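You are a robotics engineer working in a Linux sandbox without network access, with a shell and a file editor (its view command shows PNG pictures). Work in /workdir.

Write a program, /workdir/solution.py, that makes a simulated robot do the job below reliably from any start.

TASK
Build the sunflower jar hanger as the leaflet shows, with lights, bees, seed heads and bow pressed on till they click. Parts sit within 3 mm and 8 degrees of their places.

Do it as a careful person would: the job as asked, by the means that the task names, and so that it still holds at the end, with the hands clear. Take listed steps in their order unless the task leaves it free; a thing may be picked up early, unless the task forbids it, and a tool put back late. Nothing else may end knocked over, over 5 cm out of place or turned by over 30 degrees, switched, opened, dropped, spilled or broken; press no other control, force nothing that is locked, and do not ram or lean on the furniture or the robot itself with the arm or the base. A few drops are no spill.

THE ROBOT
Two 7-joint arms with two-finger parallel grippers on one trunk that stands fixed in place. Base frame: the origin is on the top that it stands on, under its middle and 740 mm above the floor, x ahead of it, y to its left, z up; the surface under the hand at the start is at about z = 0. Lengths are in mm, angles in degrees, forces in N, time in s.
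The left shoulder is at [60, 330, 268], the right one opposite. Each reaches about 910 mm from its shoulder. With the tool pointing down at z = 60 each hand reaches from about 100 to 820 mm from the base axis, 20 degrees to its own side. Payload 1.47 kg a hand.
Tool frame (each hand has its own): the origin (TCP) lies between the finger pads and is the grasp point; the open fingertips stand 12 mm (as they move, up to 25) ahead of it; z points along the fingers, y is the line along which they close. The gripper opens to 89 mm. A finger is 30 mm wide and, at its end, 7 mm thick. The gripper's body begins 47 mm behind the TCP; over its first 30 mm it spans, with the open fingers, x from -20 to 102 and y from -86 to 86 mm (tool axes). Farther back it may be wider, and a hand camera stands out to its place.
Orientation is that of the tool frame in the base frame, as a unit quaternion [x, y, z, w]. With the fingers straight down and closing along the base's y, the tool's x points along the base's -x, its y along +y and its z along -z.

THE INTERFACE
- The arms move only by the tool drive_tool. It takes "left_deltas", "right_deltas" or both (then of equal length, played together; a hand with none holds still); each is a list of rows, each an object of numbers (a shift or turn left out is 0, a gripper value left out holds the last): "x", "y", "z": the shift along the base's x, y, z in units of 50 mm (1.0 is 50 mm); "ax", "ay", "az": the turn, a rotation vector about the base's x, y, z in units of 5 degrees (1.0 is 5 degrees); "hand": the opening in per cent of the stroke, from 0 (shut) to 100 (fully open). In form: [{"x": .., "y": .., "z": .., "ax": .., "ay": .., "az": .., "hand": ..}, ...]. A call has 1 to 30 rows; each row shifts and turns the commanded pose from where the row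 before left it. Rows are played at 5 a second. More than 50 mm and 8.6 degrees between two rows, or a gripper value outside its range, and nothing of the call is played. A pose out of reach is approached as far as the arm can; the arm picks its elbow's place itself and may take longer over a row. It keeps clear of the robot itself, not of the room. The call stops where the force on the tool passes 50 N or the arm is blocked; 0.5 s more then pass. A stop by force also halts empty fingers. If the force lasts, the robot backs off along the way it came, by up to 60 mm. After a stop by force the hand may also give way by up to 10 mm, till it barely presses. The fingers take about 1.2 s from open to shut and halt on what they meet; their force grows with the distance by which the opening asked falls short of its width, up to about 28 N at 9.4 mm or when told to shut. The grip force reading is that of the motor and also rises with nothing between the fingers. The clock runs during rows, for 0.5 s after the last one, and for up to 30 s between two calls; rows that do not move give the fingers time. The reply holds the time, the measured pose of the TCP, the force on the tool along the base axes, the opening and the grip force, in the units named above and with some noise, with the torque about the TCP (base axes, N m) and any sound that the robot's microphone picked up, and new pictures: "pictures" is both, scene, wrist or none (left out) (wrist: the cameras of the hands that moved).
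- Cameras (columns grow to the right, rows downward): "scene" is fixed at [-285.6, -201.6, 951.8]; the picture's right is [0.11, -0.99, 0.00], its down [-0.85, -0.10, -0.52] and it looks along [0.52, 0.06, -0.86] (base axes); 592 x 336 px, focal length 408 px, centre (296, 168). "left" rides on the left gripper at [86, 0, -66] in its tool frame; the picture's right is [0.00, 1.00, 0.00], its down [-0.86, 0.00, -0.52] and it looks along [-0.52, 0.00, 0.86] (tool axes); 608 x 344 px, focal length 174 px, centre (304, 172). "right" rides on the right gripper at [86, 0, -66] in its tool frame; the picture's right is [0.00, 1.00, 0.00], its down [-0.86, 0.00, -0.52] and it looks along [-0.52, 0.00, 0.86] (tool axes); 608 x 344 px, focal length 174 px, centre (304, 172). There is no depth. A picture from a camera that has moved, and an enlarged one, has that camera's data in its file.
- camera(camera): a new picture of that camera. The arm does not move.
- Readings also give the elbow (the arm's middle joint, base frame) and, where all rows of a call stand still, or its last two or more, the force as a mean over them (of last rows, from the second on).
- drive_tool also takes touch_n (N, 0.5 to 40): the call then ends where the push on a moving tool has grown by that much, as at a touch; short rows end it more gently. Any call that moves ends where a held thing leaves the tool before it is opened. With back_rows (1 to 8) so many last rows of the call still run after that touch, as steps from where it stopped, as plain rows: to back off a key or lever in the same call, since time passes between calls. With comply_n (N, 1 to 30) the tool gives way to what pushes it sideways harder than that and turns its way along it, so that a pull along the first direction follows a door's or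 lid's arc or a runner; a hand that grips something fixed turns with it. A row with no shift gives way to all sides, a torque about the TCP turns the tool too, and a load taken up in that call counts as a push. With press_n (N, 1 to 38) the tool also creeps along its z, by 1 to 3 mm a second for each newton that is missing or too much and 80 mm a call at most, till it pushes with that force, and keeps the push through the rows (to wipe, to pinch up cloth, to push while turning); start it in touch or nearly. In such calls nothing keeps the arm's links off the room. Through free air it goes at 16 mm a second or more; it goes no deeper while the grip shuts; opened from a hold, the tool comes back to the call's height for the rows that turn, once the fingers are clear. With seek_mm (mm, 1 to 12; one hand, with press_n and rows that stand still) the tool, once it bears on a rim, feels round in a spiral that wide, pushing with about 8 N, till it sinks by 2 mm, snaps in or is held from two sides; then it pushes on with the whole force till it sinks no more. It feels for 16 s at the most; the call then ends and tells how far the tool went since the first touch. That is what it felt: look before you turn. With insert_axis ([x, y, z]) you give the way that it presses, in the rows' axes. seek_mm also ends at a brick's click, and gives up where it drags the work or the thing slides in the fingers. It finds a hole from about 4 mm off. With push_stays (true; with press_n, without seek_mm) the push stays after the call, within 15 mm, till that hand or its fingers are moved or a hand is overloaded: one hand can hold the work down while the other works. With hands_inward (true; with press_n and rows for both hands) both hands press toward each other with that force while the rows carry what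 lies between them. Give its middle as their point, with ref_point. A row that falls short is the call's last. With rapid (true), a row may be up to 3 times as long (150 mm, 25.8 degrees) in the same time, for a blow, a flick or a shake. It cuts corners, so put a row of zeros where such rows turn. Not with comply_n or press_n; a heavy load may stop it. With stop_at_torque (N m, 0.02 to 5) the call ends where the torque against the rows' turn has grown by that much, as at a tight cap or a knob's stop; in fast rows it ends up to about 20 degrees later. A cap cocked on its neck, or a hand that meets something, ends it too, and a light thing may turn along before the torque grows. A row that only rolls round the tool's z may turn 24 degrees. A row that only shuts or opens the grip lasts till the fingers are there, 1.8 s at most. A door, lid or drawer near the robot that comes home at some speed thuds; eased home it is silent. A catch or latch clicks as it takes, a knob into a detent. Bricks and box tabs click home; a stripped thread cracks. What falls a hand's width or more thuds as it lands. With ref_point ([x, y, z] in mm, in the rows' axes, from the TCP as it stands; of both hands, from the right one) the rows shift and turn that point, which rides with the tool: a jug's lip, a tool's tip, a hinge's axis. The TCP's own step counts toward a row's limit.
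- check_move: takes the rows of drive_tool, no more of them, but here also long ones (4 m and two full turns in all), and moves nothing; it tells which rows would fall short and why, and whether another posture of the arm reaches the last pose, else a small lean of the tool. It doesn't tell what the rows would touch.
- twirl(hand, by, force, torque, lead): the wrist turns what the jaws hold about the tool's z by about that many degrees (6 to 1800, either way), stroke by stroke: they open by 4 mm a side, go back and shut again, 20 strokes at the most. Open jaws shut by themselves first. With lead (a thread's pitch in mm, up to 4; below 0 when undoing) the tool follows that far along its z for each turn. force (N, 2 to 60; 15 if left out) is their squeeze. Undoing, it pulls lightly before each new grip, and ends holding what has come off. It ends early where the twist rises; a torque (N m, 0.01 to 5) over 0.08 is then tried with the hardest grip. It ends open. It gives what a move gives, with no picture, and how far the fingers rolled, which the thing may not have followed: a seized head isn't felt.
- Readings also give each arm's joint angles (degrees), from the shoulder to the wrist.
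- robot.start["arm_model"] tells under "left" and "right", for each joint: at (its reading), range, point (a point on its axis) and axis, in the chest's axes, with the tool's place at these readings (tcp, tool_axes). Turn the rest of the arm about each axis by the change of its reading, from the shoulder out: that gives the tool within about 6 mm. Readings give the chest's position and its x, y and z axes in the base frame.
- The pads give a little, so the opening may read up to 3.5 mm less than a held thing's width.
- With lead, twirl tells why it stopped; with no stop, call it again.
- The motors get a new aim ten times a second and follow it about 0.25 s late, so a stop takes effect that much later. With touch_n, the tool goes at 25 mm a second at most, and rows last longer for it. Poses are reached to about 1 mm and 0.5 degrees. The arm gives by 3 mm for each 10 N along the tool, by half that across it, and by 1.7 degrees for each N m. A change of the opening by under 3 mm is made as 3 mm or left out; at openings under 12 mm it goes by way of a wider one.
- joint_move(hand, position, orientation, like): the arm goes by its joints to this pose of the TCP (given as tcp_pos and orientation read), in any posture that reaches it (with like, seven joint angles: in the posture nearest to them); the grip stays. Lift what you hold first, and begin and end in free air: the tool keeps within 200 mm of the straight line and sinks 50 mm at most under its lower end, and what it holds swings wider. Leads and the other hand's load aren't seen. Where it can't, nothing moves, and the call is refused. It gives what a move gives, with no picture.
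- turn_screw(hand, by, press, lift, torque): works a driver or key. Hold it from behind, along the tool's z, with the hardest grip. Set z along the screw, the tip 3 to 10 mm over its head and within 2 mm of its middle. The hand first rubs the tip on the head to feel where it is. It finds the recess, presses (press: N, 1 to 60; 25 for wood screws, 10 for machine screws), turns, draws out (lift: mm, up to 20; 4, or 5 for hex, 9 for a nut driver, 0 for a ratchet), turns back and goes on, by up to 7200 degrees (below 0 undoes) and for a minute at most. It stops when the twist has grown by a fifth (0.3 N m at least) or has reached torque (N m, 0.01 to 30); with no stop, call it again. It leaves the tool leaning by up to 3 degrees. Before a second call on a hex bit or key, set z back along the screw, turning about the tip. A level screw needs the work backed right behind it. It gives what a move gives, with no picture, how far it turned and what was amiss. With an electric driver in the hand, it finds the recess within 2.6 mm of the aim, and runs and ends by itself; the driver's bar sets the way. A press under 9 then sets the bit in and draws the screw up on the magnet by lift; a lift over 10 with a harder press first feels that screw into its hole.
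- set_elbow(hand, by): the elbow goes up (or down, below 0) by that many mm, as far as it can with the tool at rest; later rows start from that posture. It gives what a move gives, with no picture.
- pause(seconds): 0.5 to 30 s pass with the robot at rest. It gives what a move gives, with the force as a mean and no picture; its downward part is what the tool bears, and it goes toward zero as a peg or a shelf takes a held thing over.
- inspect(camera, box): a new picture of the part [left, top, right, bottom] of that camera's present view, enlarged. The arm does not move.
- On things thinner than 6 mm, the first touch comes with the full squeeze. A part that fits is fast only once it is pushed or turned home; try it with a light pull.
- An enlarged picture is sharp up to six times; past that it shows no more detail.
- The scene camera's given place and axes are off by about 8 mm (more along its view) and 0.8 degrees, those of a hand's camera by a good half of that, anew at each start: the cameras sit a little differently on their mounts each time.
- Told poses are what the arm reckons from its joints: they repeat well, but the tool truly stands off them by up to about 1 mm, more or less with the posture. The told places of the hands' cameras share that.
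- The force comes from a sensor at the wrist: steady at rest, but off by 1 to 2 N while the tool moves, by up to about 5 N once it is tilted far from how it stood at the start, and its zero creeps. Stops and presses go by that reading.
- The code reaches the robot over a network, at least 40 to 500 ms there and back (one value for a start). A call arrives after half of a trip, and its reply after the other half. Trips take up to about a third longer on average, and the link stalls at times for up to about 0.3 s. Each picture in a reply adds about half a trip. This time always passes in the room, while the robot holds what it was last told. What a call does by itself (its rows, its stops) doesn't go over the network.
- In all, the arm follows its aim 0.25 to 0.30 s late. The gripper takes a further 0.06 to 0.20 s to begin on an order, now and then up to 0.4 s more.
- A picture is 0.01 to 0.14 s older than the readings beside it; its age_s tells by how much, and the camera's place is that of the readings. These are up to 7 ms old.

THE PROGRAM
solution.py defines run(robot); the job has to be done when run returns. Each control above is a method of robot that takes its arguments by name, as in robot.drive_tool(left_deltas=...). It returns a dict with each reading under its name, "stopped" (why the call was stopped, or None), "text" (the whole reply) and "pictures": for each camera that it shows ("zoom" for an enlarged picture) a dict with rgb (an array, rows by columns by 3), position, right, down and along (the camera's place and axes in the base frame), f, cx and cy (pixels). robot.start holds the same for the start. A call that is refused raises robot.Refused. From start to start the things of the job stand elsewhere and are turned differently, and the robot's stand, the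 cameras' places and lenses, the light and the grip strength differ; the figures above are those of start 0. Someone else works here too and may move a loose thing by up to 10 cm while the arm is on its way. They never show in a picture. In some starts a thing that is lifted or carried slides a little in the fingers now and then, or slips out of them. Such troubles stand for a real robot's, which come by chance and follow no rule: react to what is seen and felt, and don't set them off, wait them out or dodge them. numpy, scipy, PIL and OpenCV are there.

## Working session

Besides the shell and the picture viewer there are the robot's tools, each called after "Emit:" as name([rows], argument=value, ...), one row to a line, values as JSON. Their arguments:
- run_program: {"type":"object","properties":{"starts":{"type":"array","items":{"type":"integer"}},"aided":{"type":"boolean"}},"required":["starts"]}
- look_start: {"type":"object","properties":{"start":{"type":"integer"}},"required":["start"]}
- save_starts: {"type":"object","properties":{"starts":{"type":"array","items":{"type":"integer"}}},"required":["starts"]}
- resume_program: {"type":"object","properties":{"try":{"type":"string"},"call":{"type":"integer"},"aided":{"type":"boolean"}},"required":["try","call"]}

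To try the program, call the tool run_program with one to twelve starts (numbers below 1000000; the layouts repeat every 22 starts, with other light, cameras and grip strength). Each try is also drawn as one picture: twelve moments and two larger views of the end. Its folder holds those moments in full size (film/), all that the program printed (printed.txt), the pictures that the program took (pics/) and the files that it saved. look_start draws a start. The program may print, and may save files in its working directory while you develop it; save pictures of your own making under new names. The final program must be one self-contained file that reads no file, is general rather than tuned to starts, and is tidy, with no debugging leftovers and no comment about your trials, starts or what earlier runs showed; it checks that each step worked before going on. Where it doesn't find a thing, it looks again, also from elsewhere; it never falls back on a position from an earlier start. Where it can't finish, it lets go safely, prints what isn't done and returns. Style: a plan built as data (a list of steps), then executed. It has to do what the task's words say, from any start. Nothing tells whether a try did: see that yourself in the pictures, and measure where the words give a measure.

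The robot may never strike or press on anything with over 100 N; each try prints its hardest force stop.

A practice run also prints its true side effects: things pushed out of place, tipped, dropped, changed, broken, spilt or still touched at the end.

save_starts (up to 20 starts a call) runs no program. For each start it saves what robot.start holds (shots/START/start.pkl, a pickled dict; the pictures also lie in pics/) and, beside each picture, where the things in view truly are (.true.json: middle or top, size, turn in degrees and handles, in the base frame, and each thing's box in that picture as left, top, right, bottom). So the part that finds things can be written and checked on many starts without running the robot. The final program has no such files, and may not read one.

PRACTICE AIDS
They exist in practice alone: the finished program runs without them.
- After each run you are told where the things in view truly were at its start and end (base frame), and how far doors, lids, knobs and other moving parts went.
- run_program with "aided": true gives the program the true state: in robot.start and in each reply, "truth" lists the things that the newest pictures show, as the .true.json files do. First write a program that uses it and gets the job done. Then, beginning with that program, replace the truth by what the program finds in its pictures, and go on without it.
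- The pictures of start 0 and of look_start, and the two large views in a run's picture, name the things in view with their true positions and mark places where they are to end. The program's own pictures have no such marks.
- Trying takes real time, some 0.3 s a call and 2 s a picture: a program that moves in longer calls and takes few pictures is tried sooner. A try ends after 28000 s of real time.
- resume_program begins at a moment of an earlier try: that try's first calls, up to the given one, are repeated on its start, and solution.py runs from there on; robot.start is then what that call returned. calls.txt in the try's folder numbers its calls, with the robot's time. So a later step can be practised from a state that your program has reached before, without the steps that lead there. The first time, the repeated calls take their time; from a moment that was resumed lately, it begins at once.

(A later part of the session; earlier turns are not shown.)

```bash
cd /workdir; cat dev/src/00_head.py dev/src/20_arm.py dev/src/30_space.py
```

```text
"""Build the sunflower jar hanger as the leaflet shows.

Lengths are in mm, angles in degrees; poses are 4 x 4 matrices in the base frame.
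"""
import heapq
from contextlib import suppress
from dataclasses import dataclass, field, replace
from functools import cache, cached_property

import cv2
import numpy as np
from scipy.optimize import minimize
from scipy.spatial import ConvexHull, cKDTree
from scipy.spatial.transform import Rotation


class Trouble(Exception):
    """Something didn't go as planned; the message says what."""


class Dropped(Trouble):
    """What a hand held is no longer in it."""


class Missing(Trouble):
    """A long search has turned up no part that a hand can take."""


class Refusal(Trouble):
    """The robot wouldn't carry out a call."""


MISHAPS = (Trouble, ValueError, cv2.error)  # a picture that shows nothing useful may break a calculation, too


# ---------------------------------------------------------------- geometry

UP = np.array([0.0, 0.0, 1.0])


def about(axis, degrees):
    """Rotation matrices about the x, y or z axis (0, 1, 2)."""
    angle = np.radians(degrees)
    i, j = (axis + 1) % 3, (axis + 2) % 3
    R = np.zeros(np.shape(angle) + (3, 3))
    R[..., axis, axis] = 1
    R[..., i, i] = R[..., j, j] = np.cos(angle)
    R[..., j, i] = np.sin(angle)
    R[..., i, j] = -R[..., j, i]
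    return R


def pose(position=(0, 0, 0), R=np.eye(3)):
    T = np.eye(4)
    T[:3, :3], T[:3, 3] = R, position
    return T


def flat(x=0.0, y=0.0, z=0.0, yaw=0.0):
    return pose((x, y, z), about(2, yaw))


def twist(v):
    """The pose of a shift v[:3] and a rotation vector v[3:]."""
    return pose(v[:3], Rotation.from_rotvec(v[3:], degrees=True).as_matrix())


def inverse(T):
    return np.linalg.inv(T)


def apply(T, points):
    return np.asarray(points, float) @ np.swapaxes(T[..., :3, :3], -1, -2) + (
        T[:3, 3] if T.ndim == 2 else T[..., None, :3, 3])


def raised(T, by, slant=0.0):
    """The pose that much higher; with a slant, a leaning tool is drawn back along its fingers, too."""
    T = flat(z=by) @ T
    T[..., :2, 3] -= slant * by * T[..., :2, 2]
    return T


def difference(A, B):
    """Shift and rotation vector that lead from A to B, in the base's axes."""
    turn = B[..., :3, :3] @ np.swapaxes(A[..., :3, :3], -1, -2)
    return np.concatenate([B[..., :3, 3] - A[..., :3, 3],
                           Rotation.from_matrix(turn).as_rotvec(degrees=True)], -1)


def apart(A, B):
    """Distance and angle between two poses."""
    d = difference(A, B)
    return norm(d[..., :3]), norm(d[..., 3:])


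def norm(v):
    return np.linalg.norm(v, axis=-1)


def unit(v):
    return v / np.maximum(norm(v), 1e-9)[..., None]


def wrap(degrees, period=360.0):
    return (degrees + period / 2) % period - period / 2


def yaw_of(T):
    return np.degrees(np.arctan2(T[1, 0], T[0, 0]))


def levelled(T):
    """The nearest pose that stands upright on the table."""
    return flat(*T[:2, 3], 0, yaw_of(T))


def lean_of(T):
    """The angle between a pose's z axis and the vertical line."""
    return np.degrees(np.arccos(np.minimum(np.abs(T[..., 2, 2]), 1)))


def downward(yaw, tilt=0.0):
    """Tool axes with the camera facing along yaw and the fingers leaning that way by tilt."""
    return about(2, yaw) @ about(1, 180.0 - tilt)
# ---------------------------------------------------------------- the robot's build

HANDS = ("left", "right")
OTHER = {"left": "right", "right": "left"}
SHOULDER = {"left": np.array([60.0, 330.0, 268.0]), "right": np.array([60.0, -330.0, 268.0])}
SENSE = {"left": np.array([-1, 1, -1, 1, -1, 1, -1]), "right": np.ones(7)}
AXES = (2, 1, 2, 1, 2, 1, 2)
LINKS = np.array([[0, 0, 0], [0, 0, 0], [52.5, 0, 293], [-77.5, 0, 342.5], [0, 0, 0], [-76, 0, 247], [0, 0, 0]])
LIMITS = np.array([[-175, 175], [-116, 118], [-175, 175], [30, 181], [-175, 175], [-95, 178], [-175, 175]])
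TOOL_AXES = about(2, 180.0)
CAMERA_MOUNT = pose((86, 0, -66), about(1, -31.1) @ about(2, 90.0))

# Balls that fill the links: joint that carries it, centre from that joint, radius.
ARM_BALLS = np.array([
    [0, 0, 55, 0, 62], [0, 0, -55, 0, 62], [1, 0, 50, 90, 58], [1, 0, -50, 90, 58], [1, 0, 0, 170, 56],
    [2, 25, 0, 235, 60], [3, 0, 50, 0, 66], [3, 0, -50, 0, 66], [3, -60, 45, 60, 66], [3, -60, -45, 60, 66],
    [3, -77, 0, 130, 52], [3, -77, 0, 195, 50], [4, 0, 40, -80, 48], [4, 0, -40, -80, 48],
    [4, 0, 45, 0, 50], [4, 0, -45, 0, 50], [5, -76, 0, -10, 52], [5, -76, 0, 50, 48]])
SHOULDER_BALLS, WRIST_BALLS = slice(0, 5), slice(12, 18)
FIXED_BALLS = np.array(
    [[60 + x, y, z, r] for y in (-330, 330) for x, z, r in
     [(-2, 3, 75), (20, 58, 73), (8, 100, 68), (8, 140, 66), (0, 190, 66), (-80, 30, 40)]]
    + [[0, 0, z, 58] for z in (10, 50)] + [[x, 0, 103, 34] for x in (-85, -45, 0, 42)]
    + [[-9 - 152 * k, 0, 113 + 600 * k, 34] for k in np.linspace(0, 1, 15)] + [[-130, 0, 860, 110]])


def hand_balls(opening):
    """Balls that fill the hand (tool frame): those of the finger pads, and the others."""
    tip, y = fingertip(opening), opening / 2
    pads = [[x, s * (y + 3.5), tip - z, 3.8] for s in (-1, 1) for x in (-11.5, -4, 4, 11.5) for z in (3.8, 11)]
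    pads += [[x, s * (y + 5.5), tip - z, 6.5] for s in (-1, 1) for x in (-9, 0, 9) for z in (20, 32)]
    rest = [[0, s * dy, z, r] for s in (-1, 1) for dy, z, r in [
        (y + 12, tip - 46, 15), (y + 23, tip - 62, 17), (y + 38, tip - 73, 15), (30, -72, 28), (y / 2 + 30, -85, 22), (16, -105, 36)]]
    rest += [[-42, side, z, 17] for side in (-7, 7) for z in (-91, -107)] + [[0, 44, -163, 11]]
    rest += [[0, 0, -135, 46], [0, 0, -165, 42], [90, 0, -82, 25], [66, 0, -100, 10], [48, 0, -113, 10]]
    return np.array(pads), np.array(rest, float)


def chain(hand, q):
    """Axes and places of the seven joints, and the tool's pose, for rows of joint angles."""
    q = np.atleast_2d(q) * SENSE[hand]
    R, p = np.eye(3), np.tile(SHOULDER[hand], (len(q), 1))
    frames, places = [], []
    for i in range(7):
        R = R @ about(AXES[i], q[:, i])
        frames.append(R)
        places.append(p)
        p = p + R @ LINKS[i]
    T = np.tile(np.eye(4), (len(q), 1, 1))
    T[:, :3, :3], T[:, :3, 3] = R @ TOOL_AXES, p
    return np.stack(frames, 1), np.stack(places, 1), T


def link_balls(frames, places):
    joint = ARM_BALLS[:, 0]
    return places[:, joint] + np.einsum("nkij,kj->nki", frames[:, joint], ARM_BALLS[:, 1:4])


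def follow(hand, q, goal, steps=4):
    """The joint angles to which a straight move leads: the arm takes the least joint motion."""
    q = np.array(q, float, ndmin=2)
    for left in [*range(steps, 0, -1), 1, 1]:
        frames, places, T = chain(hand, q)
        axes = frames[:, range(7), :, AXES].swapaxes(0, 1) * SENSE[hand][:, None]
        J = np.concatenate([np.cross(axes, T[:, None, :3, 3] - places) / 1000, axes], -1)
        error = difference(T, goal) * np.repeat([1e-3, np.pi / 180], 3) / left
        q += np.degrees(J @ np.linalg.solve(J.swapaxes(1, 2) @ J + 1e-5 * np.eye(6), error[..., None]))[..., 0]
    return q


def give(hand, q):
    """How far the tool gives way for each newton on it, as a matrix."""
    frames, places, (T,) = chain(hand, q)
    J = np.cross(frames[0, range(7), :, AXES], T[:3, 3] - places[0]) / 1000
    return J.T @ J + 0.12 * np.eye(3) + 0.16 * np.outer(T[:3, 2], T[:3, 2])


def slack(q):
    """Degrees left to the nearest joint limit."""
    return np.minimum(q - LIMITS[:, 0], LIMITS[:, 1] - q).min(-1)


def postures(hand, tools, least_slack):
    """Joint angles that reach the tool poses, and for each row the index of its pose."""
    upper, fore = LINKS[2], LINKS[3]
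    rolls = np.arange(-168.0, 169.0, 6.0)
    index, q7 = np.repeat(np.arange(len(tools)), len(rolls)), np.tile(rolls, len(tools))
    R6 = tools[index, :3, :3] @ TOOL_AXES @ about(2, -q7)
    wrist = tools[index, :3, 3] - R6 @ LINKS[5] - SHOULDER[hand]
    bend = (norm(wrist) ** 2 - upper @ upper - fore @ fore) / (2 * norm(upper) * norm(fore))
    q4 = np.degrees(np.arccos(np.clip(bend, -1, 1)) + np.arctan2(upper[0], upper[2]) - np.arctan2(fore[0], fore[2]))
    line = unit(upper + about(1, q4) @ fore)
    across = np.cross([0, 1.0, 0], line)
    forearm = about(1, q4) @ UP
    w = unit(wrist)
    slope = np.sum(R6[:, :, 1] * w, -1)
    e1 = unit(R6[:, :, 1] - slope[:, None] * w)
    cos = -np.sum(forearm * line, -1) * slope / (np.sum(forearm * across, -1) * np.sqrt(1.000001 - slope ** 2))
    k = np.flatnonzero((np.abs(bend) < 1) & (np.abs(cos) < 1))
    rows = []
    for side in (1, -1):
        n = cos[k, None] * e1[k] + side * np.sqrt(1 - cos[k, None] ** 2) * np.cross(w[k], e1[k])
        R3 = (np.stack([n, np.cross(w[k], n), w[k]], -1)
              @ np.stack([across[k], np.cross(line[k], across[k]), line[k]], 1))
        rest = (R3 @ about(1, q4[k])).swapaxes(1, 2) @ R6[k]
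        for s in (1, -1):
            q = np.degrees(np.column_stack([
                np.arctan2(s * R3[:, 1, 2], s * R3[:, 0, 2]), s * np.arccos(np.clip(R3[:, 2, 2], -1, 1)),
                np.arctan2(s * R3[:, 2, 1], -s * R3[:, 2, 0]), np.radians(q4[k]),
                np.arctan2(-rest[:, 0, 1], rest[:, 1, 1]), np.arctan2(-rest[:, 2, 0], rest[:, 2, 2]),
                np.radians(q7[k])]))
            rows.append(q * SENSE[hand])
    q, index = np.concatenate(rows), np.tile(index[k], 4)
    keep = (slack(q) > least_slack) & (np.abs(q[:, 2]) < 110) & (np.abs(q[:, 4]) < 150)
    return q[keep], index[keep]


def awkwardness(q):
    """Low for a posture with the elbow up, away from the limits and from full stretch."""
    return ((q[:, 2] / 70) ** 2 + (q[:, 4] / 110) ** 2 + np.maximum(25 - slack(q), 0) / 15
            + np.maximum(np.abs(q[:, 1]) - 60, 0) / 40)
# ---------------------------------------------------------------- free space and paths

LEAFLET_SIZE, LEAFLET_LEAN = (428.0, 306.0), 30.0
# The work place as seen from the middle of the leaflet's foot (x into the leaflet, y to its left).
TABLE = ((-590.0, 205.0), (-650.0, 650.0))
WALLS = np.array([[-1.0, 0.0, 205.0], [0.0, 1.0, 765.0]])
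HOVER = 60.0
RANDOM = np.random.default_rng(0)


def gap_between(a, radii_a, b, radii_b):
    """Least gap between two sets of balls, for each row of a."""
    squared = (a ** 2).sum(-1)[..., None] + (b ** 2).sum(-1)[..., None, :] - 2 * a @ np.swapaxes(b, -1, -2)
    return (np.sqrt(np.maximum(squared, 0)) - radii_a[:, None] - radii_b).min((-1, -2))


class Space:
    """The room left for one arm, with a given opening and load, among the given things."""

    def __init__(self, hand, leaflet, other_balls, things, opening, load=None, refused=(), ease=0.0):
        self.hand, self.to_room, self.refused = hand, inverse(leaflet), refused
        self.ease = ease  # share of the margins that may be used up
        self.pads, self.rest = hand_balls(opening)
        self.load = np.zeros((0, 4)) if load is None else load
        self.other = other_balls + [0, 0, 0, 18]
        self.robot = np.vstack([FIXED_BALLS, self.other])
        self.tree = cKDTree(things if len(things) else [[0, 0, -1e4]])

    def from_room(self, centres, radii):
        x, y, z = np.moveaxis(apply(self.to_room, centres), -1, 0)
        sin, cos = np.sin(np.radians(LEAFLET_LEAN)), np.cos(np.radians(LEAFLET_LEAN))
        front, along = z * sin - x * cos, x * sin + z * cos
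        beyond = np.maximum(along - LEAFLET_SIZE[1], 0)
        profile = np.where(beyond > 0, np.hypot(front, beyond), front)
        profile = np.where(front < 0, np.maximum(z - LEAFLET_SIZE[1] * cos, 0), profile)
        gap = np.hypot(profile, np.maximum(np.abs(y) - LEAFLET_SIZE[0] / 2, 0))
        for a, b, c in WALLS:
            gap = np.minimum(gap, a * x + b * y + c)
        return (gap - radii).min(-1)

    def from_things(self, centres, radii):
        gap = np.full(centres.shape[:-1], 100.0)
        low = centres[..., 2] - radii < 80
        gap[low] = self.tree.query(centres[low], distance_upper_bound=90)[0]
        return np.minimum((gap - radii).min(-1), 25)

    def hand_gap(self, tools):
        """Spare room round the hand at these tool poses; below 0 it is too tight."""
        small = np.vstack([self.pads, self.load])
        pads, rest = apply(tools, small[:, :3]), apply(tools, self.rest[:, :3])
        radii = self.rest[:, 3]
        return np.min([
            np.where((pads[..., 2] - small[:, 3])[:, :len(self.pads)].min(-1) > 0.5, 100, -1),
            self.from_room(pads, small[:, 3]) - 6 + 2 * self.ease,
            self.from_things(pads, small[:, 3]) - 1.5 + self.ease,
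            gap_between(pads, small[:, 3], self.robot[:, :3], self.robot[:, 3]) - 4 + 6 * self.ease,
            self.from_room(rest, radii) - 8 + 4 * self.ease,
            self.from_things(rest, radii) - 4 + 2.5 * self.ease,
            (rest[..., 2] - radii).min(-1) - 6 + 3 * self.ease,
            gap_between(rest, radii, self.robot[:, :3], self.robot[:, 3]) - 6 + 11 * self.ease], 0)

    def arm_gap(self, q):
        """Spare room round the arm's links in these postures."""
        frames, places, tools = chain(self.hand, q)
        links, radii = link_balls(frames, places), ARM_BALLS[:, 4]
        hand = np.vstack([self.rest, self.load, self.pads[::5]])
        front = np.concatenate([links[:, WRIST_BALLS], apply(tools, hand[:, :3])], 1)
        front_radii = np.concatenate([radii[WRIST_BALLS], hand[:, 3]])
        return np.min([
            self.from_room(links, radii) - 20, (links[..., 2] - radii).min(-1) - 25,
            self.from_things(links[:, WRIST_BALLS], radii[WRIST_BALLS]) - 4 - 7 * self.ease,
            gap_between(links[:, SHOULDER_BALLS], radii[SHOULDER_BALLS], self.other[:, :3], self.other[:, 3]),
            gap_between(links[:, 5:], radii[5:], self.robot[:, :3], self.robot[:, 3]) - 10,
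            gap_between(front, front_radii, links[:, SHOULDER_BALLS], radii[SHOULDER_BALLS]) - 6,
            gap_between(apply(tools, self.rest[-5:, :3]), self.rest[-5:, 3], links[:, 6:14], radii[6:14]) - 4], 0) + 10 * self.ease

    def gap(self, q):
        """Spare room in these postures, for an arm on its way over the table."""
        tools = chain(self.hand, q)[2]
        return np.min([self.arm_gap(q), self.hand_gap(tools), self.height(tools) - 25], 0)

    def height(self, tools):
        """How high the hand and its load stand over the table."""
        balls = np.vstack([self.pads, self.rest, self.load])
        return (apply(tools, balls[:, :3])[..., 2] - balls[:, 3]).min(-1)

    def reach(self, tools, near=None, rise=HOVER, slant=0.0):
        """For each tool pose: the cost of getting there from above, and the posture to begin in."""
        _, first, copies = np.unique(np.round(tools, 1).reshape(-1, 16) + 0.0, return_index=True, return_inverse=True, axis=0)
        tools, copies = np.reshape(tools, (-1, 4, 4))[first], copies.reshape(np.shape(tools)[:-2])
        costs, best = np.full(len(tools), np.inf), np.zeros((len(tools), 7))
        room = np.full(len(tools), np.inf)
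        for height in np.linspace(0, rise, 6 if rise else 1):
            open_ = room > 0
            room[open_] = np.minimum(room[open_], self.hand_gap(raised(tools[open_], height, slant)))
        open_ = np.flatnonzero(room > 0)
        q, index = postures(self.hand, tools[open_], 7 - 3 * self.ease)
        if not len(q):
            return costs[copies], best[copies]
        index = open_[index]
        cost = awkwardness(q) + np.maximum(5 - room[index], 0) / 4
        if near is not None:
            cost += np.abs(q - near).max(1) / 250 + np.abs(q - near).mean(1) / 100
        for refused in self.refused:
            distance, angle = apart(chain(self.hand, refused)[2], tools[index])
            cost += 3 * np.exp(-(np.abs(q - refused).max(1) / 30) ** 2) + 3 * np.exp(-(distance / 90) ** 2 - (angle / 12) ** 2)
        order = np.lexsort((cost, index))
        q, index, cost = q[order], index[order], cost[order]
        rank = np.arange(len(q)) - np.searchsorted(index, index)
        for low, high in ((0, 2), (2, 10), (10, 50)):
            k = np.flatnonzero((rank >= low) & (rank < high) & np.isinf(costs[index]))
            gap = self.arm_gap(q[k]) if len(k) else np.zeros(0)
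            k, gap = k[gap > 0], gap[gap > 0]
            if not len(k):
                continue
            goal = raised(tools[index[k]], rise, slant)
            above = follow(self.hand, q[k], goal, 2)
            gap = np.minimum(gap, self.arm_gap(above))
            good = (gap > 0) & (slack(above) > 5 - 2 * self.ease) & (apart(chain(self.hand, above)[2], goal)[0] < 1)
            for i, total, start in zip(index[k][good], (cost[k] + np.maximum(15 - gap, 0) / 15)[good], above[good]):
                if total < costs[i]:
                    costs[i], best[i] = total, start
        return costs[copies], best[copies]

    def route(self, start, goal):
        """Postures that lead from start to goal by straight moves of the joints, or None."""
        ends = np.array([start, goal])
        need = np.minimum(self.gap(ends), 10) - 1.5
        if need[1] < -16:
            return None

        def toward(a, b):
            """Where a straight move from a to b has to end; b itself if the way is free."""
            q = np.linspace(a, b, int(np.abs(b - a).max() / 2.5) + 3)
            close = np.abs(q[:, None] - ends).max(-1) < 12
            free = self.gap(q) > np.where(close, need, max(need.min(), 4)).min(-1)
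            return b if free.all() else q[max(np.argmin(free) - 2, 0)]

        if toward(start, goal) is goal:
            return [start, goal]
        tools = chain(self.hand, ends)[2]
        lifted = [follow(self.hand, ends, raised(tools, by)) for by in (40, 100, 200)]
        folded = [ends * [1, 0, 0, 0, 0, 0, 1] + [0, q2, 0, q4, 0, 180 - q2 - q4, 0]
                  for q2, q4 in ((-30, 120), (-10, 80), (0, 45))]
        mixed = [np.where(np.arange(7) == 6, pair[::-1], pair) for pair in lifted[1:] + folded]
        scattered = start + RANDOM.random((1500, 1)) * (goal - start) + RANDOM.normal(0, 35, (1500, 7))
        usual, others = (q[slack(q) > 3] for q in (np.vstack(lifted + folded + mixed), scattered))
        way = shortest_way(np.vstack([ends, usual[self.gap(usual) > 2]]), toward)
        for aims in np.array_split(others, 4):
            way = way or shortest_way(np.vstack([ends, *explore(start, goal, [*usual, *aims], toward)]), toward)
        return way


def joint_distance(a, b):
    return np.abs(a - b) @ [1, 1.5, 1, 1, 0.5, 0.5, 0.3]


def explore(start, goal, aims, toward):
    """Grow ways from both ends toward the aims till two of them meet; returns the postures along these."""
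    def grow(ways, aim):
        way = ways[np.argmin(joint_distance(np.array([way[-1] for way in ways]), aim))]
        ways.append(way + [toward(way[-1], aim)])
        return ways[-1][-1]

    trees = [[[start]], [[goal]]]
    for aim in aims:
        trees.reverse()
        reached = grow(trees[0], aim)
        if grow(trees[1], reached) is reached:
            return trees[0][-1][1:] + trees[1][-1][1:-1]
    return []


def shortest_way(nodes, toward):
    """The shortest free way from the first of these postures to the second, by way of the others; or None."""
    length, nodes = joint_distance(nodes[:, None], nodes) + 25, list(nodes)
    queue, done = [(0.0, 0.0, [0])], set()
    while queue:
        _, so_far, way = heapq.heappop(queue)
        here = way[-1]
        if here in done or (len(way) > 1 and toward(nodes[way[-2]], nodes[here]) is not nodes[here]):
            continue
        if here == 1:
            return [nodes[k] for k in way]
        done.add(here)
        for k in set(range(len(nodes))) - done:
            heapq.heappush(queue, (so_far + length[here, k] + length[k, 1] * (k != 1), so_far + length[here, k], way + [k]))
    return None


def short_legs(hand, a, b):
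    """Cut a straight move of the joints into legs on which the tool runs nearly straight."""
    p = chain(hand, np.linspace(a, b, 15))[2][:, :3, 3]
    bulge = norm(p - np.linspace(p[0], p[-1], 15)).max()
    if bulge < 110 and p[:, 2].min() > min(p[0, 2], p[-1, 2]) - 25 and np.abs(b - a).max() < 170:
        return [b]
    return short_legs(hand, a, (a + b) / 2) + short_legs(hand, (a + b) / 2, b)
```

```bash
cd /workdir; cat dev/src/10_shapes.py
```

```text
# ---------------------------------------------------------------- what the things look like

# Paints: colour as a share of the table's, the least and most that light and shade make of it, and its scatter.
PAINTS = {
    "table": (1.0, 1.0, 1.0, 0.5, 1.5, 0.045), "white": (1.16, 1.17, 1.19, 0.5, 1.2, 0.06),
    "black": (0.29, 0.28, 0.29, 0.3, 1.4, 0.07), "check": (0.5, 0.5, 0.5, 0.2, 1.5, 0.07),
    "hole": (0.25, 0.25, 0.25, 0.0, 1.4, 0.12), "blue": (0.69, 0.92, 1.0, 0.3, 1.25, 0.07),
    "green": (0.44, 0.65, 0.39, 0.25, 1.6, 0.06), "red": (0.72, 0.29, 0.32, 0.3, 1.6, 0.07),
    "brown": (0.56, 0.36, 0.27, 0.3, 1.3, 0.06), "raffia": (0.72, 0.49, 0.35, 0.4, 1.4, 0.06),
    "orange": (1.1, 0.68, 0.24, 0.4, 1.55, 0.07), "yellow": (1.14, 0.95, 0.29, 0.4, 1.5, 0.08),
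    "honey": (1.3, 1.0, 0.54, 0.6, 1.2, 0.1), "pink": (1.31, 1.21, 1.15, 0.65, 1.15, 0.08),
    "ochre": (1.09, 0.84, 0.27, 0.45, 1.25, 0.1), "gold": (0.91, 0.72, 0.44, 0.45, 1.25, 0.07),
    "cream": (1.2, 1.1, 0.8, 0.55, 1.2, 0.08), "wood": (1.0, 0.86, 0.68, 0.45, 1.3, 0.07),
    "brass": (0.55, 0.52, 0.25, 0.4, 1.6, 0.12)}
PALETTE = np.array(list(PAINTS.values()), np.float32)


def oval(rx, ry=None, at=(0, 0), count=28):
    angles = np.linspace(0, 2 * np.pi, count, endpoint=False)
    return np.c_[rx * np.cos(angles), (ry or rx) * np.sin(angles)] + at


def rounded(x0, x1, half, r):
    """A rectangle with rounded corners."""
    arcs = [np.roll(oval(r, count=48), -12 * k, 0)[:13] + corner for k, corner in enumerate(
        [(x1 - r, half - r), (x0 + r, half - r), (x0 + r, r - half), (x1 - r, r - half)])]
    return np.vstack([np.r_[np.linspace(arcs[k - 1][-1], arcs[k][0], 10)[1:-1], arcs[k]] for k in range(4)])


def level(outline, z):
    return np.c_[outline, np.full(len(outline), float(z))]


def turned(outline, degrees):
    return outline @ about(2, degrees)[:2, :2].T


def slab(outline, z0, z1, paint, layer=0, side=None):
    """The sides and the top face of a flat convex body."""
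    return [(np.vstack([level(outline, z0), level(outline, z1)]), side or paint, layer),
            (level(outline, z1), paint, layer + 1)]


def lathe(profile, paint, layer=0, at=(0, 0)):
    """A round body, given by radii and heights."""
    return [(np.vstack([level(oval(r, at=at), z) for r, z in profile]), paint, layer)]


def spots(places, radius, z, paint, layer):
    return [(level(oval(radius, at=at), z), paint, layer) for at in places]


def holes(places, radius, top=None):
    """Holes in a thing's underside, which go through if its top is given."""
    return spots(places, radius, 0, "hole", -2) + (spots(places, radius, top, "hole", 4) if top else [])


class Shape:
    """A thing as convex pieces (points, paint, layer); from above a later layer covers an earlier one."""

    def __init__(self, pieces):
        self.pieces = pieces
        self.points = np.vstack([piece[0] for piece in pieces])
        self.first = np.cumsum([0] + [len(piece[0]) for piece in pieces])
        self.middles = np.array([(piece[0].min(0) + piece[0].max(0)) / 2 for piece in pieces])
        self.paints = np.array([list(PAINTS).index(piece[1]) for piece in pieces] + [-1])
        self.layers = np.array([piece[2] for piece in pieces] + [-1])
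        self.radius, self.height = norm(self.points[:, :2]).max(), self.points[:, 2].max()
        self.outline = ConvexHull(self.points[:, :2])
        self.area = self.outline.volume

    def above(self, z):
        """The shape without what lies under that height."""
        return Shape([(np.maximum(points, [-np.inf, -np.inf, z]), paint, layer) for points, paint, layer in self.pieces])

    def resting(self, R):
        """The pose in which the shape, turned so, rests on the level z = 0."""
        return pose((0, 0, -(self.points @ R[2]).min()), R)

    @cached_property
    def cloud(self):
        """Points that cover the thing from above and from the sides."""
        rows = []
        for points, _, _ in self.pieces:
            low, high = points.min(0), points.max(0)
            hull = ConvexHull(points[:, :2])
            grid = np.mgrid[low[0]:high[0]:3, low[1]:high[1]:3].reshape(2, -1).T
            rows.append(level(grid[(grid @ hull.equations[:, :2].T + hull.equations[:, 2]).max(1) < 0], high[2]))
            rows += [level(points[hull.vertices, :2], z) for z in np.arange(high[2], low[2], -6)]
        rows = np.vstack(rows)
        return rows[np.unique(np.round(rows / 2), axis=0, return_index=True)[1]]


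def leaf_shape():
    x = np.linspace(-29.7, 29.7, 21)
    y = np.sqrt(40.75 ** 2 - x ** 2) - 27.9
    return Shape(slab(np.vstack([np.c_[x, y], np.c_[x, -y]]), 0, 9, "green") + holes([(-12, 0), (12, 0)], 3, 9))


def plate_shape():
    outline = np.vstack([turned(oval(2.0, at=(28.7, 0), count=24)[[-2, -1, 0, 1, 2]], 30 + 60 * k) for k in range(6)])
    dots = [(-16.2, 6.3), (-16.2, -13.0), (6.8, -19.0), (10.0, 0.0)]
    return Shape(slab(outline, 0, 9, "honey", side="raffia") + spots(dots, 5.7, 9, "pink", 2)
                 + holes([(-21, -9), (-21, 9)], 2.4, 9))


def band_shape():
    return Shape(slab(rounded(-16, 16, 75, 5.3), 0.3, 11, "raffia") + holes([(0, -42), (0, 42)], 3.45, 11))


def ring_shape(radius, paint):
    petal = radius * np.array([[0, 0], [0.7605, -0.1736], [0.9, -0.1], [1, 0], [0.9, 0.1], [0.7605, 0.1736]])
    pieces = [piece for k in range(14) for piece in slab(turned(petal, k * 360 / 14), 0, 3, paint)]
    return Shape(pieces + slab(oval(12), 3, 12, paint, 2) + holes([(0, 0)], 3.4, 12))


def head_shape(radius, paint):
    return Shape(lathe([(radius, 0)], paint, -1) + lathe([(radius, 0), (radius, 9.3)], paint)
                 + lathe([(radius, 9.3), (radius - 3, 12)], paint, 1) + holes([(0, 0)], 3.3))


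def bee_shape():
    cuts, pieces = [-16, -10.55, -7.1, -3.85, 3.9, 7.45, 11.55, 16], []
    for k, ends in enumerate(zip(cuts, cuts[1:])):
        rim = np.vstack([np.sqrt(1 - (x / 16) ** 2) * oval(8.4, 5)[:15] @ [[0, 1, 0], [0, 0, 1]] + [x, 0, 9]
                         for x in np.linspace(*ends, 7)])
        pieces.append((np.vstack([rim, rim * [1, 1, 0]]), ("black", "ochre")[k % 2], 0))
    wing = turned(oval(7.5, 3.65), 28) + (1, 4.8)
    wings = [(np.vstack([level(wing, 13.5), level(wing, 14.7)]) * [1, side, 1], "white", 1) for side in (-1, 1)]
    return Shape(pieces + wings + holes([(0, 0)], 2.1))


def light_shape():
    dome = [(6.55 * np.cos(a), 27.6 + 6.55 * np.sin(a)) for a in np.linspace(0, 1.5, 6)]
    return Shape(lathe([(5.1, 0), (6, 1.2), (6, 23.8)], "white") + lathe([(6.35, 23.8)] + dome, "cream"))


def bow_shape():
    along = np.array([0.04, 0.2, 0.4, 0.6, 0.75, 0.87, 0.95, 0.99, 1])
    half, top = 11.8 - 5.4 * (1 - along) ** 1.7, 6.6 * np.sqrt(1 - (2 * along ** 1.62 - 1) ** 2)
    loop = np.vstack([np.c_[a * half, 6.15 + 22.85 * along, 7.8 + b * top] for a in (-1, 1) for b in (-1, 1)])
    pieces = [(np.array([[6.5, 2, 3.6], [5, 8.7, 3.6], [27.1, 19, 2.9], point]), "check", 0)
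              for point in ([28.1, 27.4, 2.9], [35.1, 15.8, 2.9])]
    for k, x in enumerate(range(-15, 15, 5)):
        stripe = loop[np.tile(half, 4) > min(abs(x), abs(x + 5))]
        pieces.append((np.clip(stripe, [x, 0, 0], [x + 5, 50, 50]), ("check", "black")[k % 2], 1 + (0 < k < 5)))
    return Shape([(cloth * [1, side, 1], paint, layer) for cloth, paint, layer in pieces for side in (-1, 1)]
                 + lathe([(8, 0), (8, 12.4), (5.05, 16.3)], "gold", 2) + spots([(0, 0)], 5.05, 16.3, "gold", 3))


BOARD_TOP = 12.0
LIGHT_HOLES = [(-56, 84), (36, 91), (136, 80), (-24, -86), (72, -88)]
BAND_PINS = [(-139, 42), (-139, -42)]
PLATE_PINS = [(-103, -43), (-103, -61)]
BEE_PINS = [(-70, 14), (-22, -40), (134, -76)]
LEAF_PLACES = [(68, 64, 20), (124, 22, 62), (34, -58, 15)]
POSTS = {"large": (2, 36), "small": (90, -32)}


def board_shape():
    def pin(at, radius, top, paint, foot=BOARD_TOP):
        return lathe([(radius, foot), (radius, top - 1.2), (radius - 0.8, top)], paint, 4, at)

    body, neck = rounded(-112.3, 160, 105, 37), rounded(-160, -90, 70, 6.5)
    pieces = slab(body, 0, BOARD_TOP, "blue") + slab(neck, 0, BOARD_TOP, "blue")
    pieces += spots(LIGHT_HOLES, 6, BOARD_TOP, "hole", 2)
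    pieces += pin(BAND_PINS[0], 3, 29, "wood") + pin(BAND_PINS[1], 3, 23, "wood")
    for at in PLATE_PINS + BEE_PINS:
        pieces += pin(at, 1.85, 20.7 if at in PLATE_PINS else 17.3, "brass")
    for x, y, yaw in LEAF_PLACES:
        for at in turned(np.array([[-12, 0], [12, 0]]), yaw) + (x, y):
            pieces += pin(at, 2.45, 20.8, "wood")
    for at in POSTS.values():
        pieces += slab(oval(14, at=at), BOARD_TOP, 22, "wood", 2) + pin(at, 3, 53, "wood", 22)
    return Shape(pieces)


def rack_shape():
    return Shape(slab(rounded(-20, 20, 90, 3), 0, 16, "wood") + spots([(0, y) for y in range(-72, 73, 36)], 6.5, 16, "hole", 2))


def fingertip(opening):
    """How far the fingertips stand ahead of the TCP."""
    return np.sqrt(55.0 ** 2 - (opening / 2 - 8.5) ** 2) - 29.8


STROKE = 88.9
UPRIGHT = np.eye(4)
# Further grips for where there is little room: the tool's tilt, the share of the play used, and mm higher up.
CRAMPED_GRIPS = ([(tilt, 0, 0) for tilt in (7, -7, 20, -21, 35, -35, 44, -52)] + [(0, 0, 3), (0, 0, 5.5), (14, 0, 2), (-14, 0, 2)]
                 + [(tilt, aside, 0) for tilt in (0, 8, -8) for aside in (0.6, -0.6, 1, -1)])


@dataclass(eq=False)
class Hold:
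    """A way to grip a thing that rests on a level surface."""
    width: float
    jaws: tuple  # yaws of the hand
    band: tuple  # heights between which the pads bear on it
    at: tuple = (0.0, 0.0)
    tilts: tuple = (0, 14, -14, 27, -28, -42)
    rest: np.ndarray = field(default_factory=lambda: UPRIGHT)
    yields: float = 0.0  # by how much it may be squashed
    play: float = 10.0  # how far the pads may stand off the middle
    cost: float = 0.0

    def suits(self, opening):
        """Whether shut fingers that stand this far apart may be holding it."""
        return self.width - 7 - self.yields < opening < self.width + 3

    @cache
    def tools(self, cramped=False):
        """The tool's poses, in the thing's frame."""
        x, z = np.mgrid[-15:16, 0:38].reshape(2, -1)
        tools = []
        for tilt, aside, higher in [(tilt, 0, 0) for tilt in self.tilts] + CRAMPED_GRIPS * bool(cramped):
            for R in (downward(yaw, tilt) for yaw in self.jaws):
                pad = np.c_[x, 0 * x, fingertip(self.width) - z] @ R.T
                height = self.band[0] + higher - pad[:, 2].min()
                bearing = pad[pad[:, 2] + height < self.band[1], :2].mean(0) + aside * self.play * R[:2, 0]
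                tools.append(inverse(self.rest) @ pose((*(self.at - bearing), height), R))
        return np.array(tools)


@dataclass(eq=False)
class Kind:
    """A sort of thing, and how it is recognised and handled."""
    name: str
    shape: Shape
    turns: int  # into how many like sectors it falls about its upright axis; 0 if it is round
    clear: float  # share of its edges that a good picture shows
    holds: tuple = ()
    guesses: int = 1  # how many turns of it look much alike
    deck: float = 0.0  # height of its top, if other things can lie on it
    patterned: bool = False  # whether only a pattern tells its top from its underside

    @cached_property
    def rests(self):
        """The ways in which it may lie on a level surface."""
        return list({id(rest): rest for rest in [UPRIGHT, *(hold.rest for hold in self.holds)]}.values())

    @cached_property
    def leanings(self):
        """Ways in which it may lean on something."""
        return [self.shape.resting(about(0, tilt)) for tilt in (35.0, 62.0, 145.0)]

    def yaws(self, step):
        """Turns that differ in looks, about step degrees apart."""
        period = 360 / self.turns if self.turns else step
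        return np.linspace(0, period, max(round(period / step), 1), endpoint=False)

    def alike(self, T):
        """The poses in which it would lie just as in T."""
        return np.array([T @ flat(yaw=yaw) for yaw in np.linspace(0, 360, self.turns or 12, endpoint=False)])


def fallen_holds(kind, holds, sides=(), across=()):
    """These holds for a thing on its back; and for one on these sides, with the fingers across these widths."""
    tilts, back = (0, 20, -20, 36, -45, -64), kind.shape.resting(about(0, 180.0))
    holds = [replace(hold, band=(1.8, kind.shape.height), tilts=tilts, rest=back, cost=0)
             for hold in holds if hold.width < STROKE]
    for rest in map(kind.shape.resting, about(0, sides)):
        at = apply(rest, 0.6 * kind.shape.height * UP)
        holds += [Hold(width, (yaw, yaw + 180), (max(at[2] - 11, 1.8), at[2] + 4), at[:2], tilts, rest) for width, yaw in across]
    return tuple(holds)


AROUND = tuple(range(0, 360, 30))
LYING = flat(z=6.2) @ pose(R=about(1, 89.0)) @ flat(z=-27.5)
BOARD = Kind("board", board_shape(), 1, 0.72, (Hold(28, AROUND, (14, 22), POSTS["large"]),), 2, BOARD_TOP)
RACK = Kind("rack", rack_shape(), 2, 0.72, deck=16)
LEAF = Kind("leaf", leaf_shape(), 2, 0.9, (
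    Hold(26, (0, 180), (1.8, 9), play=18), Hold(60, (90, 270), (1.8, 9), cost=4)), patterned=True)
PLATE = Kind("plate", plate_shape(), 1, 0.78, (Hold(54, tuple(range(30, 360, 60)), (1.8, 9)),), 6, deck=9)
BAND = Kind("band", band_shape(), 2, 0.85, (Hold(32, (90, 270), (1.8, 11), play=40),), deck=11, patterned=True)
BEE = Kind("bee", bee_shape(), 1, 0.77, (
    Hold(19, (0, 180), (1.8, 14), play=13), Hold(31, (65, 90, 115, 245, 270, 295), (1.8, 12), cost=4)), 4)
LIGHT = Kind("light", light_shape(), 0, 0.66, (
    Hold(13, AROUND, (14, 32)),
    Hold(13, (0, 180), (1.2, 12.4), (-3.8, 0), (25, 22, 0, -25, -45, -65), LYING),
    Hold(34, (90, 270), (1.2, 12.4), (-10.5, 0), (0, 25, -25, -45, -60), LYING, cost=2)), 18)
RINGS = {(size, paint): Kind(f"{size} {paint} ring", ring_shape(radius, paint), 14, 0.77,
                             (Hold(24, tuple(np.arange(14) * 360 / 14), (4.6, 12)),), patterned=True)
         for size, paint, radius in [("large", "orange", 47.6), ("large", "yellow", 39.7),
                                     ("small", "orange", 35.7), ("small", "yellow", 28.7)]}
HEADS = {size: Kind(f"{paint} seed head", head_shape(radius, paint), 0, 0.93, (Hold(2 * radius, AROUND, (1.8, 9.3)),),
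                    patterned=True)
         for size, paint, radius in [("large", "red", 18), ("small", "brown", 14.1)]}
BOW = Kind("bow", bow_shape(), 1, 0.62, (
    Hold(20, (90, 270), (6, 14), yields=7), Hold(58, (0, 180), (4, 12), (-4, 0), yields=10, cost=4)), 6)
for flat_part in (LEAF, PLATE, BAND, BOW):
    flat_part.holds += fallen_holds(flat_part, flat_part.holds)
for ring in RINGS.values():
    ring.holds += fallen_holds(ring, [replace(ring.holds[0], width=1.95 * ring.shape.radius)])
for head in HEADS.values():
    head.holds += fallen_holds(head, head.holds, [90], [(head.holds[0].width, 90)])
BEE.holds += fallen_holds(BEE, BEE.holds, [90, -90], [(31, 90), (15, 0)])
LOOSE_KINDS = [RACK, LEAF, PLATE, BAND, BEE, LIGHT, BOW, *RINGS.values(), *HEADS.values()]


@dataclass(eq=False)
class Thing:
    kind: Kind
    pose: np.ndarray

    @property
    def points(self):
        return apply(self.pose, self.kind.shape.points)

    @property
    def cloud(self):
        return apply(self.pose, self.kind.shape.cloud)

    @property
    def middle(self):
        points = self.points
        return (points.min(0) + points.max(0)) / 2

    @property
    def rest(self):
        """The way of lying that is nearest to its pose."""
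        return max(self.kind.rests, key=lambda rest: rest[2, :3] @ self.pose[2, :3])

    @property
    def lies_level(self):
        return self.rest[2, :3] @ self.pose[2, :3] > 0.999

    def covers(self, point):
        """Whether the point lies over or under the thing."""
        sides = self.kind.shape.outline.equations
        return (sides[:, :2] @ apply(inverse(self.pose), point)[:2] + sides[:, 2]).max() < 0

    def bears(self, other):
        """Whether the other thing lies on this one."""
        return other.middle[2] > self.middle[2] + 4 and self.covers(other.middle)
```

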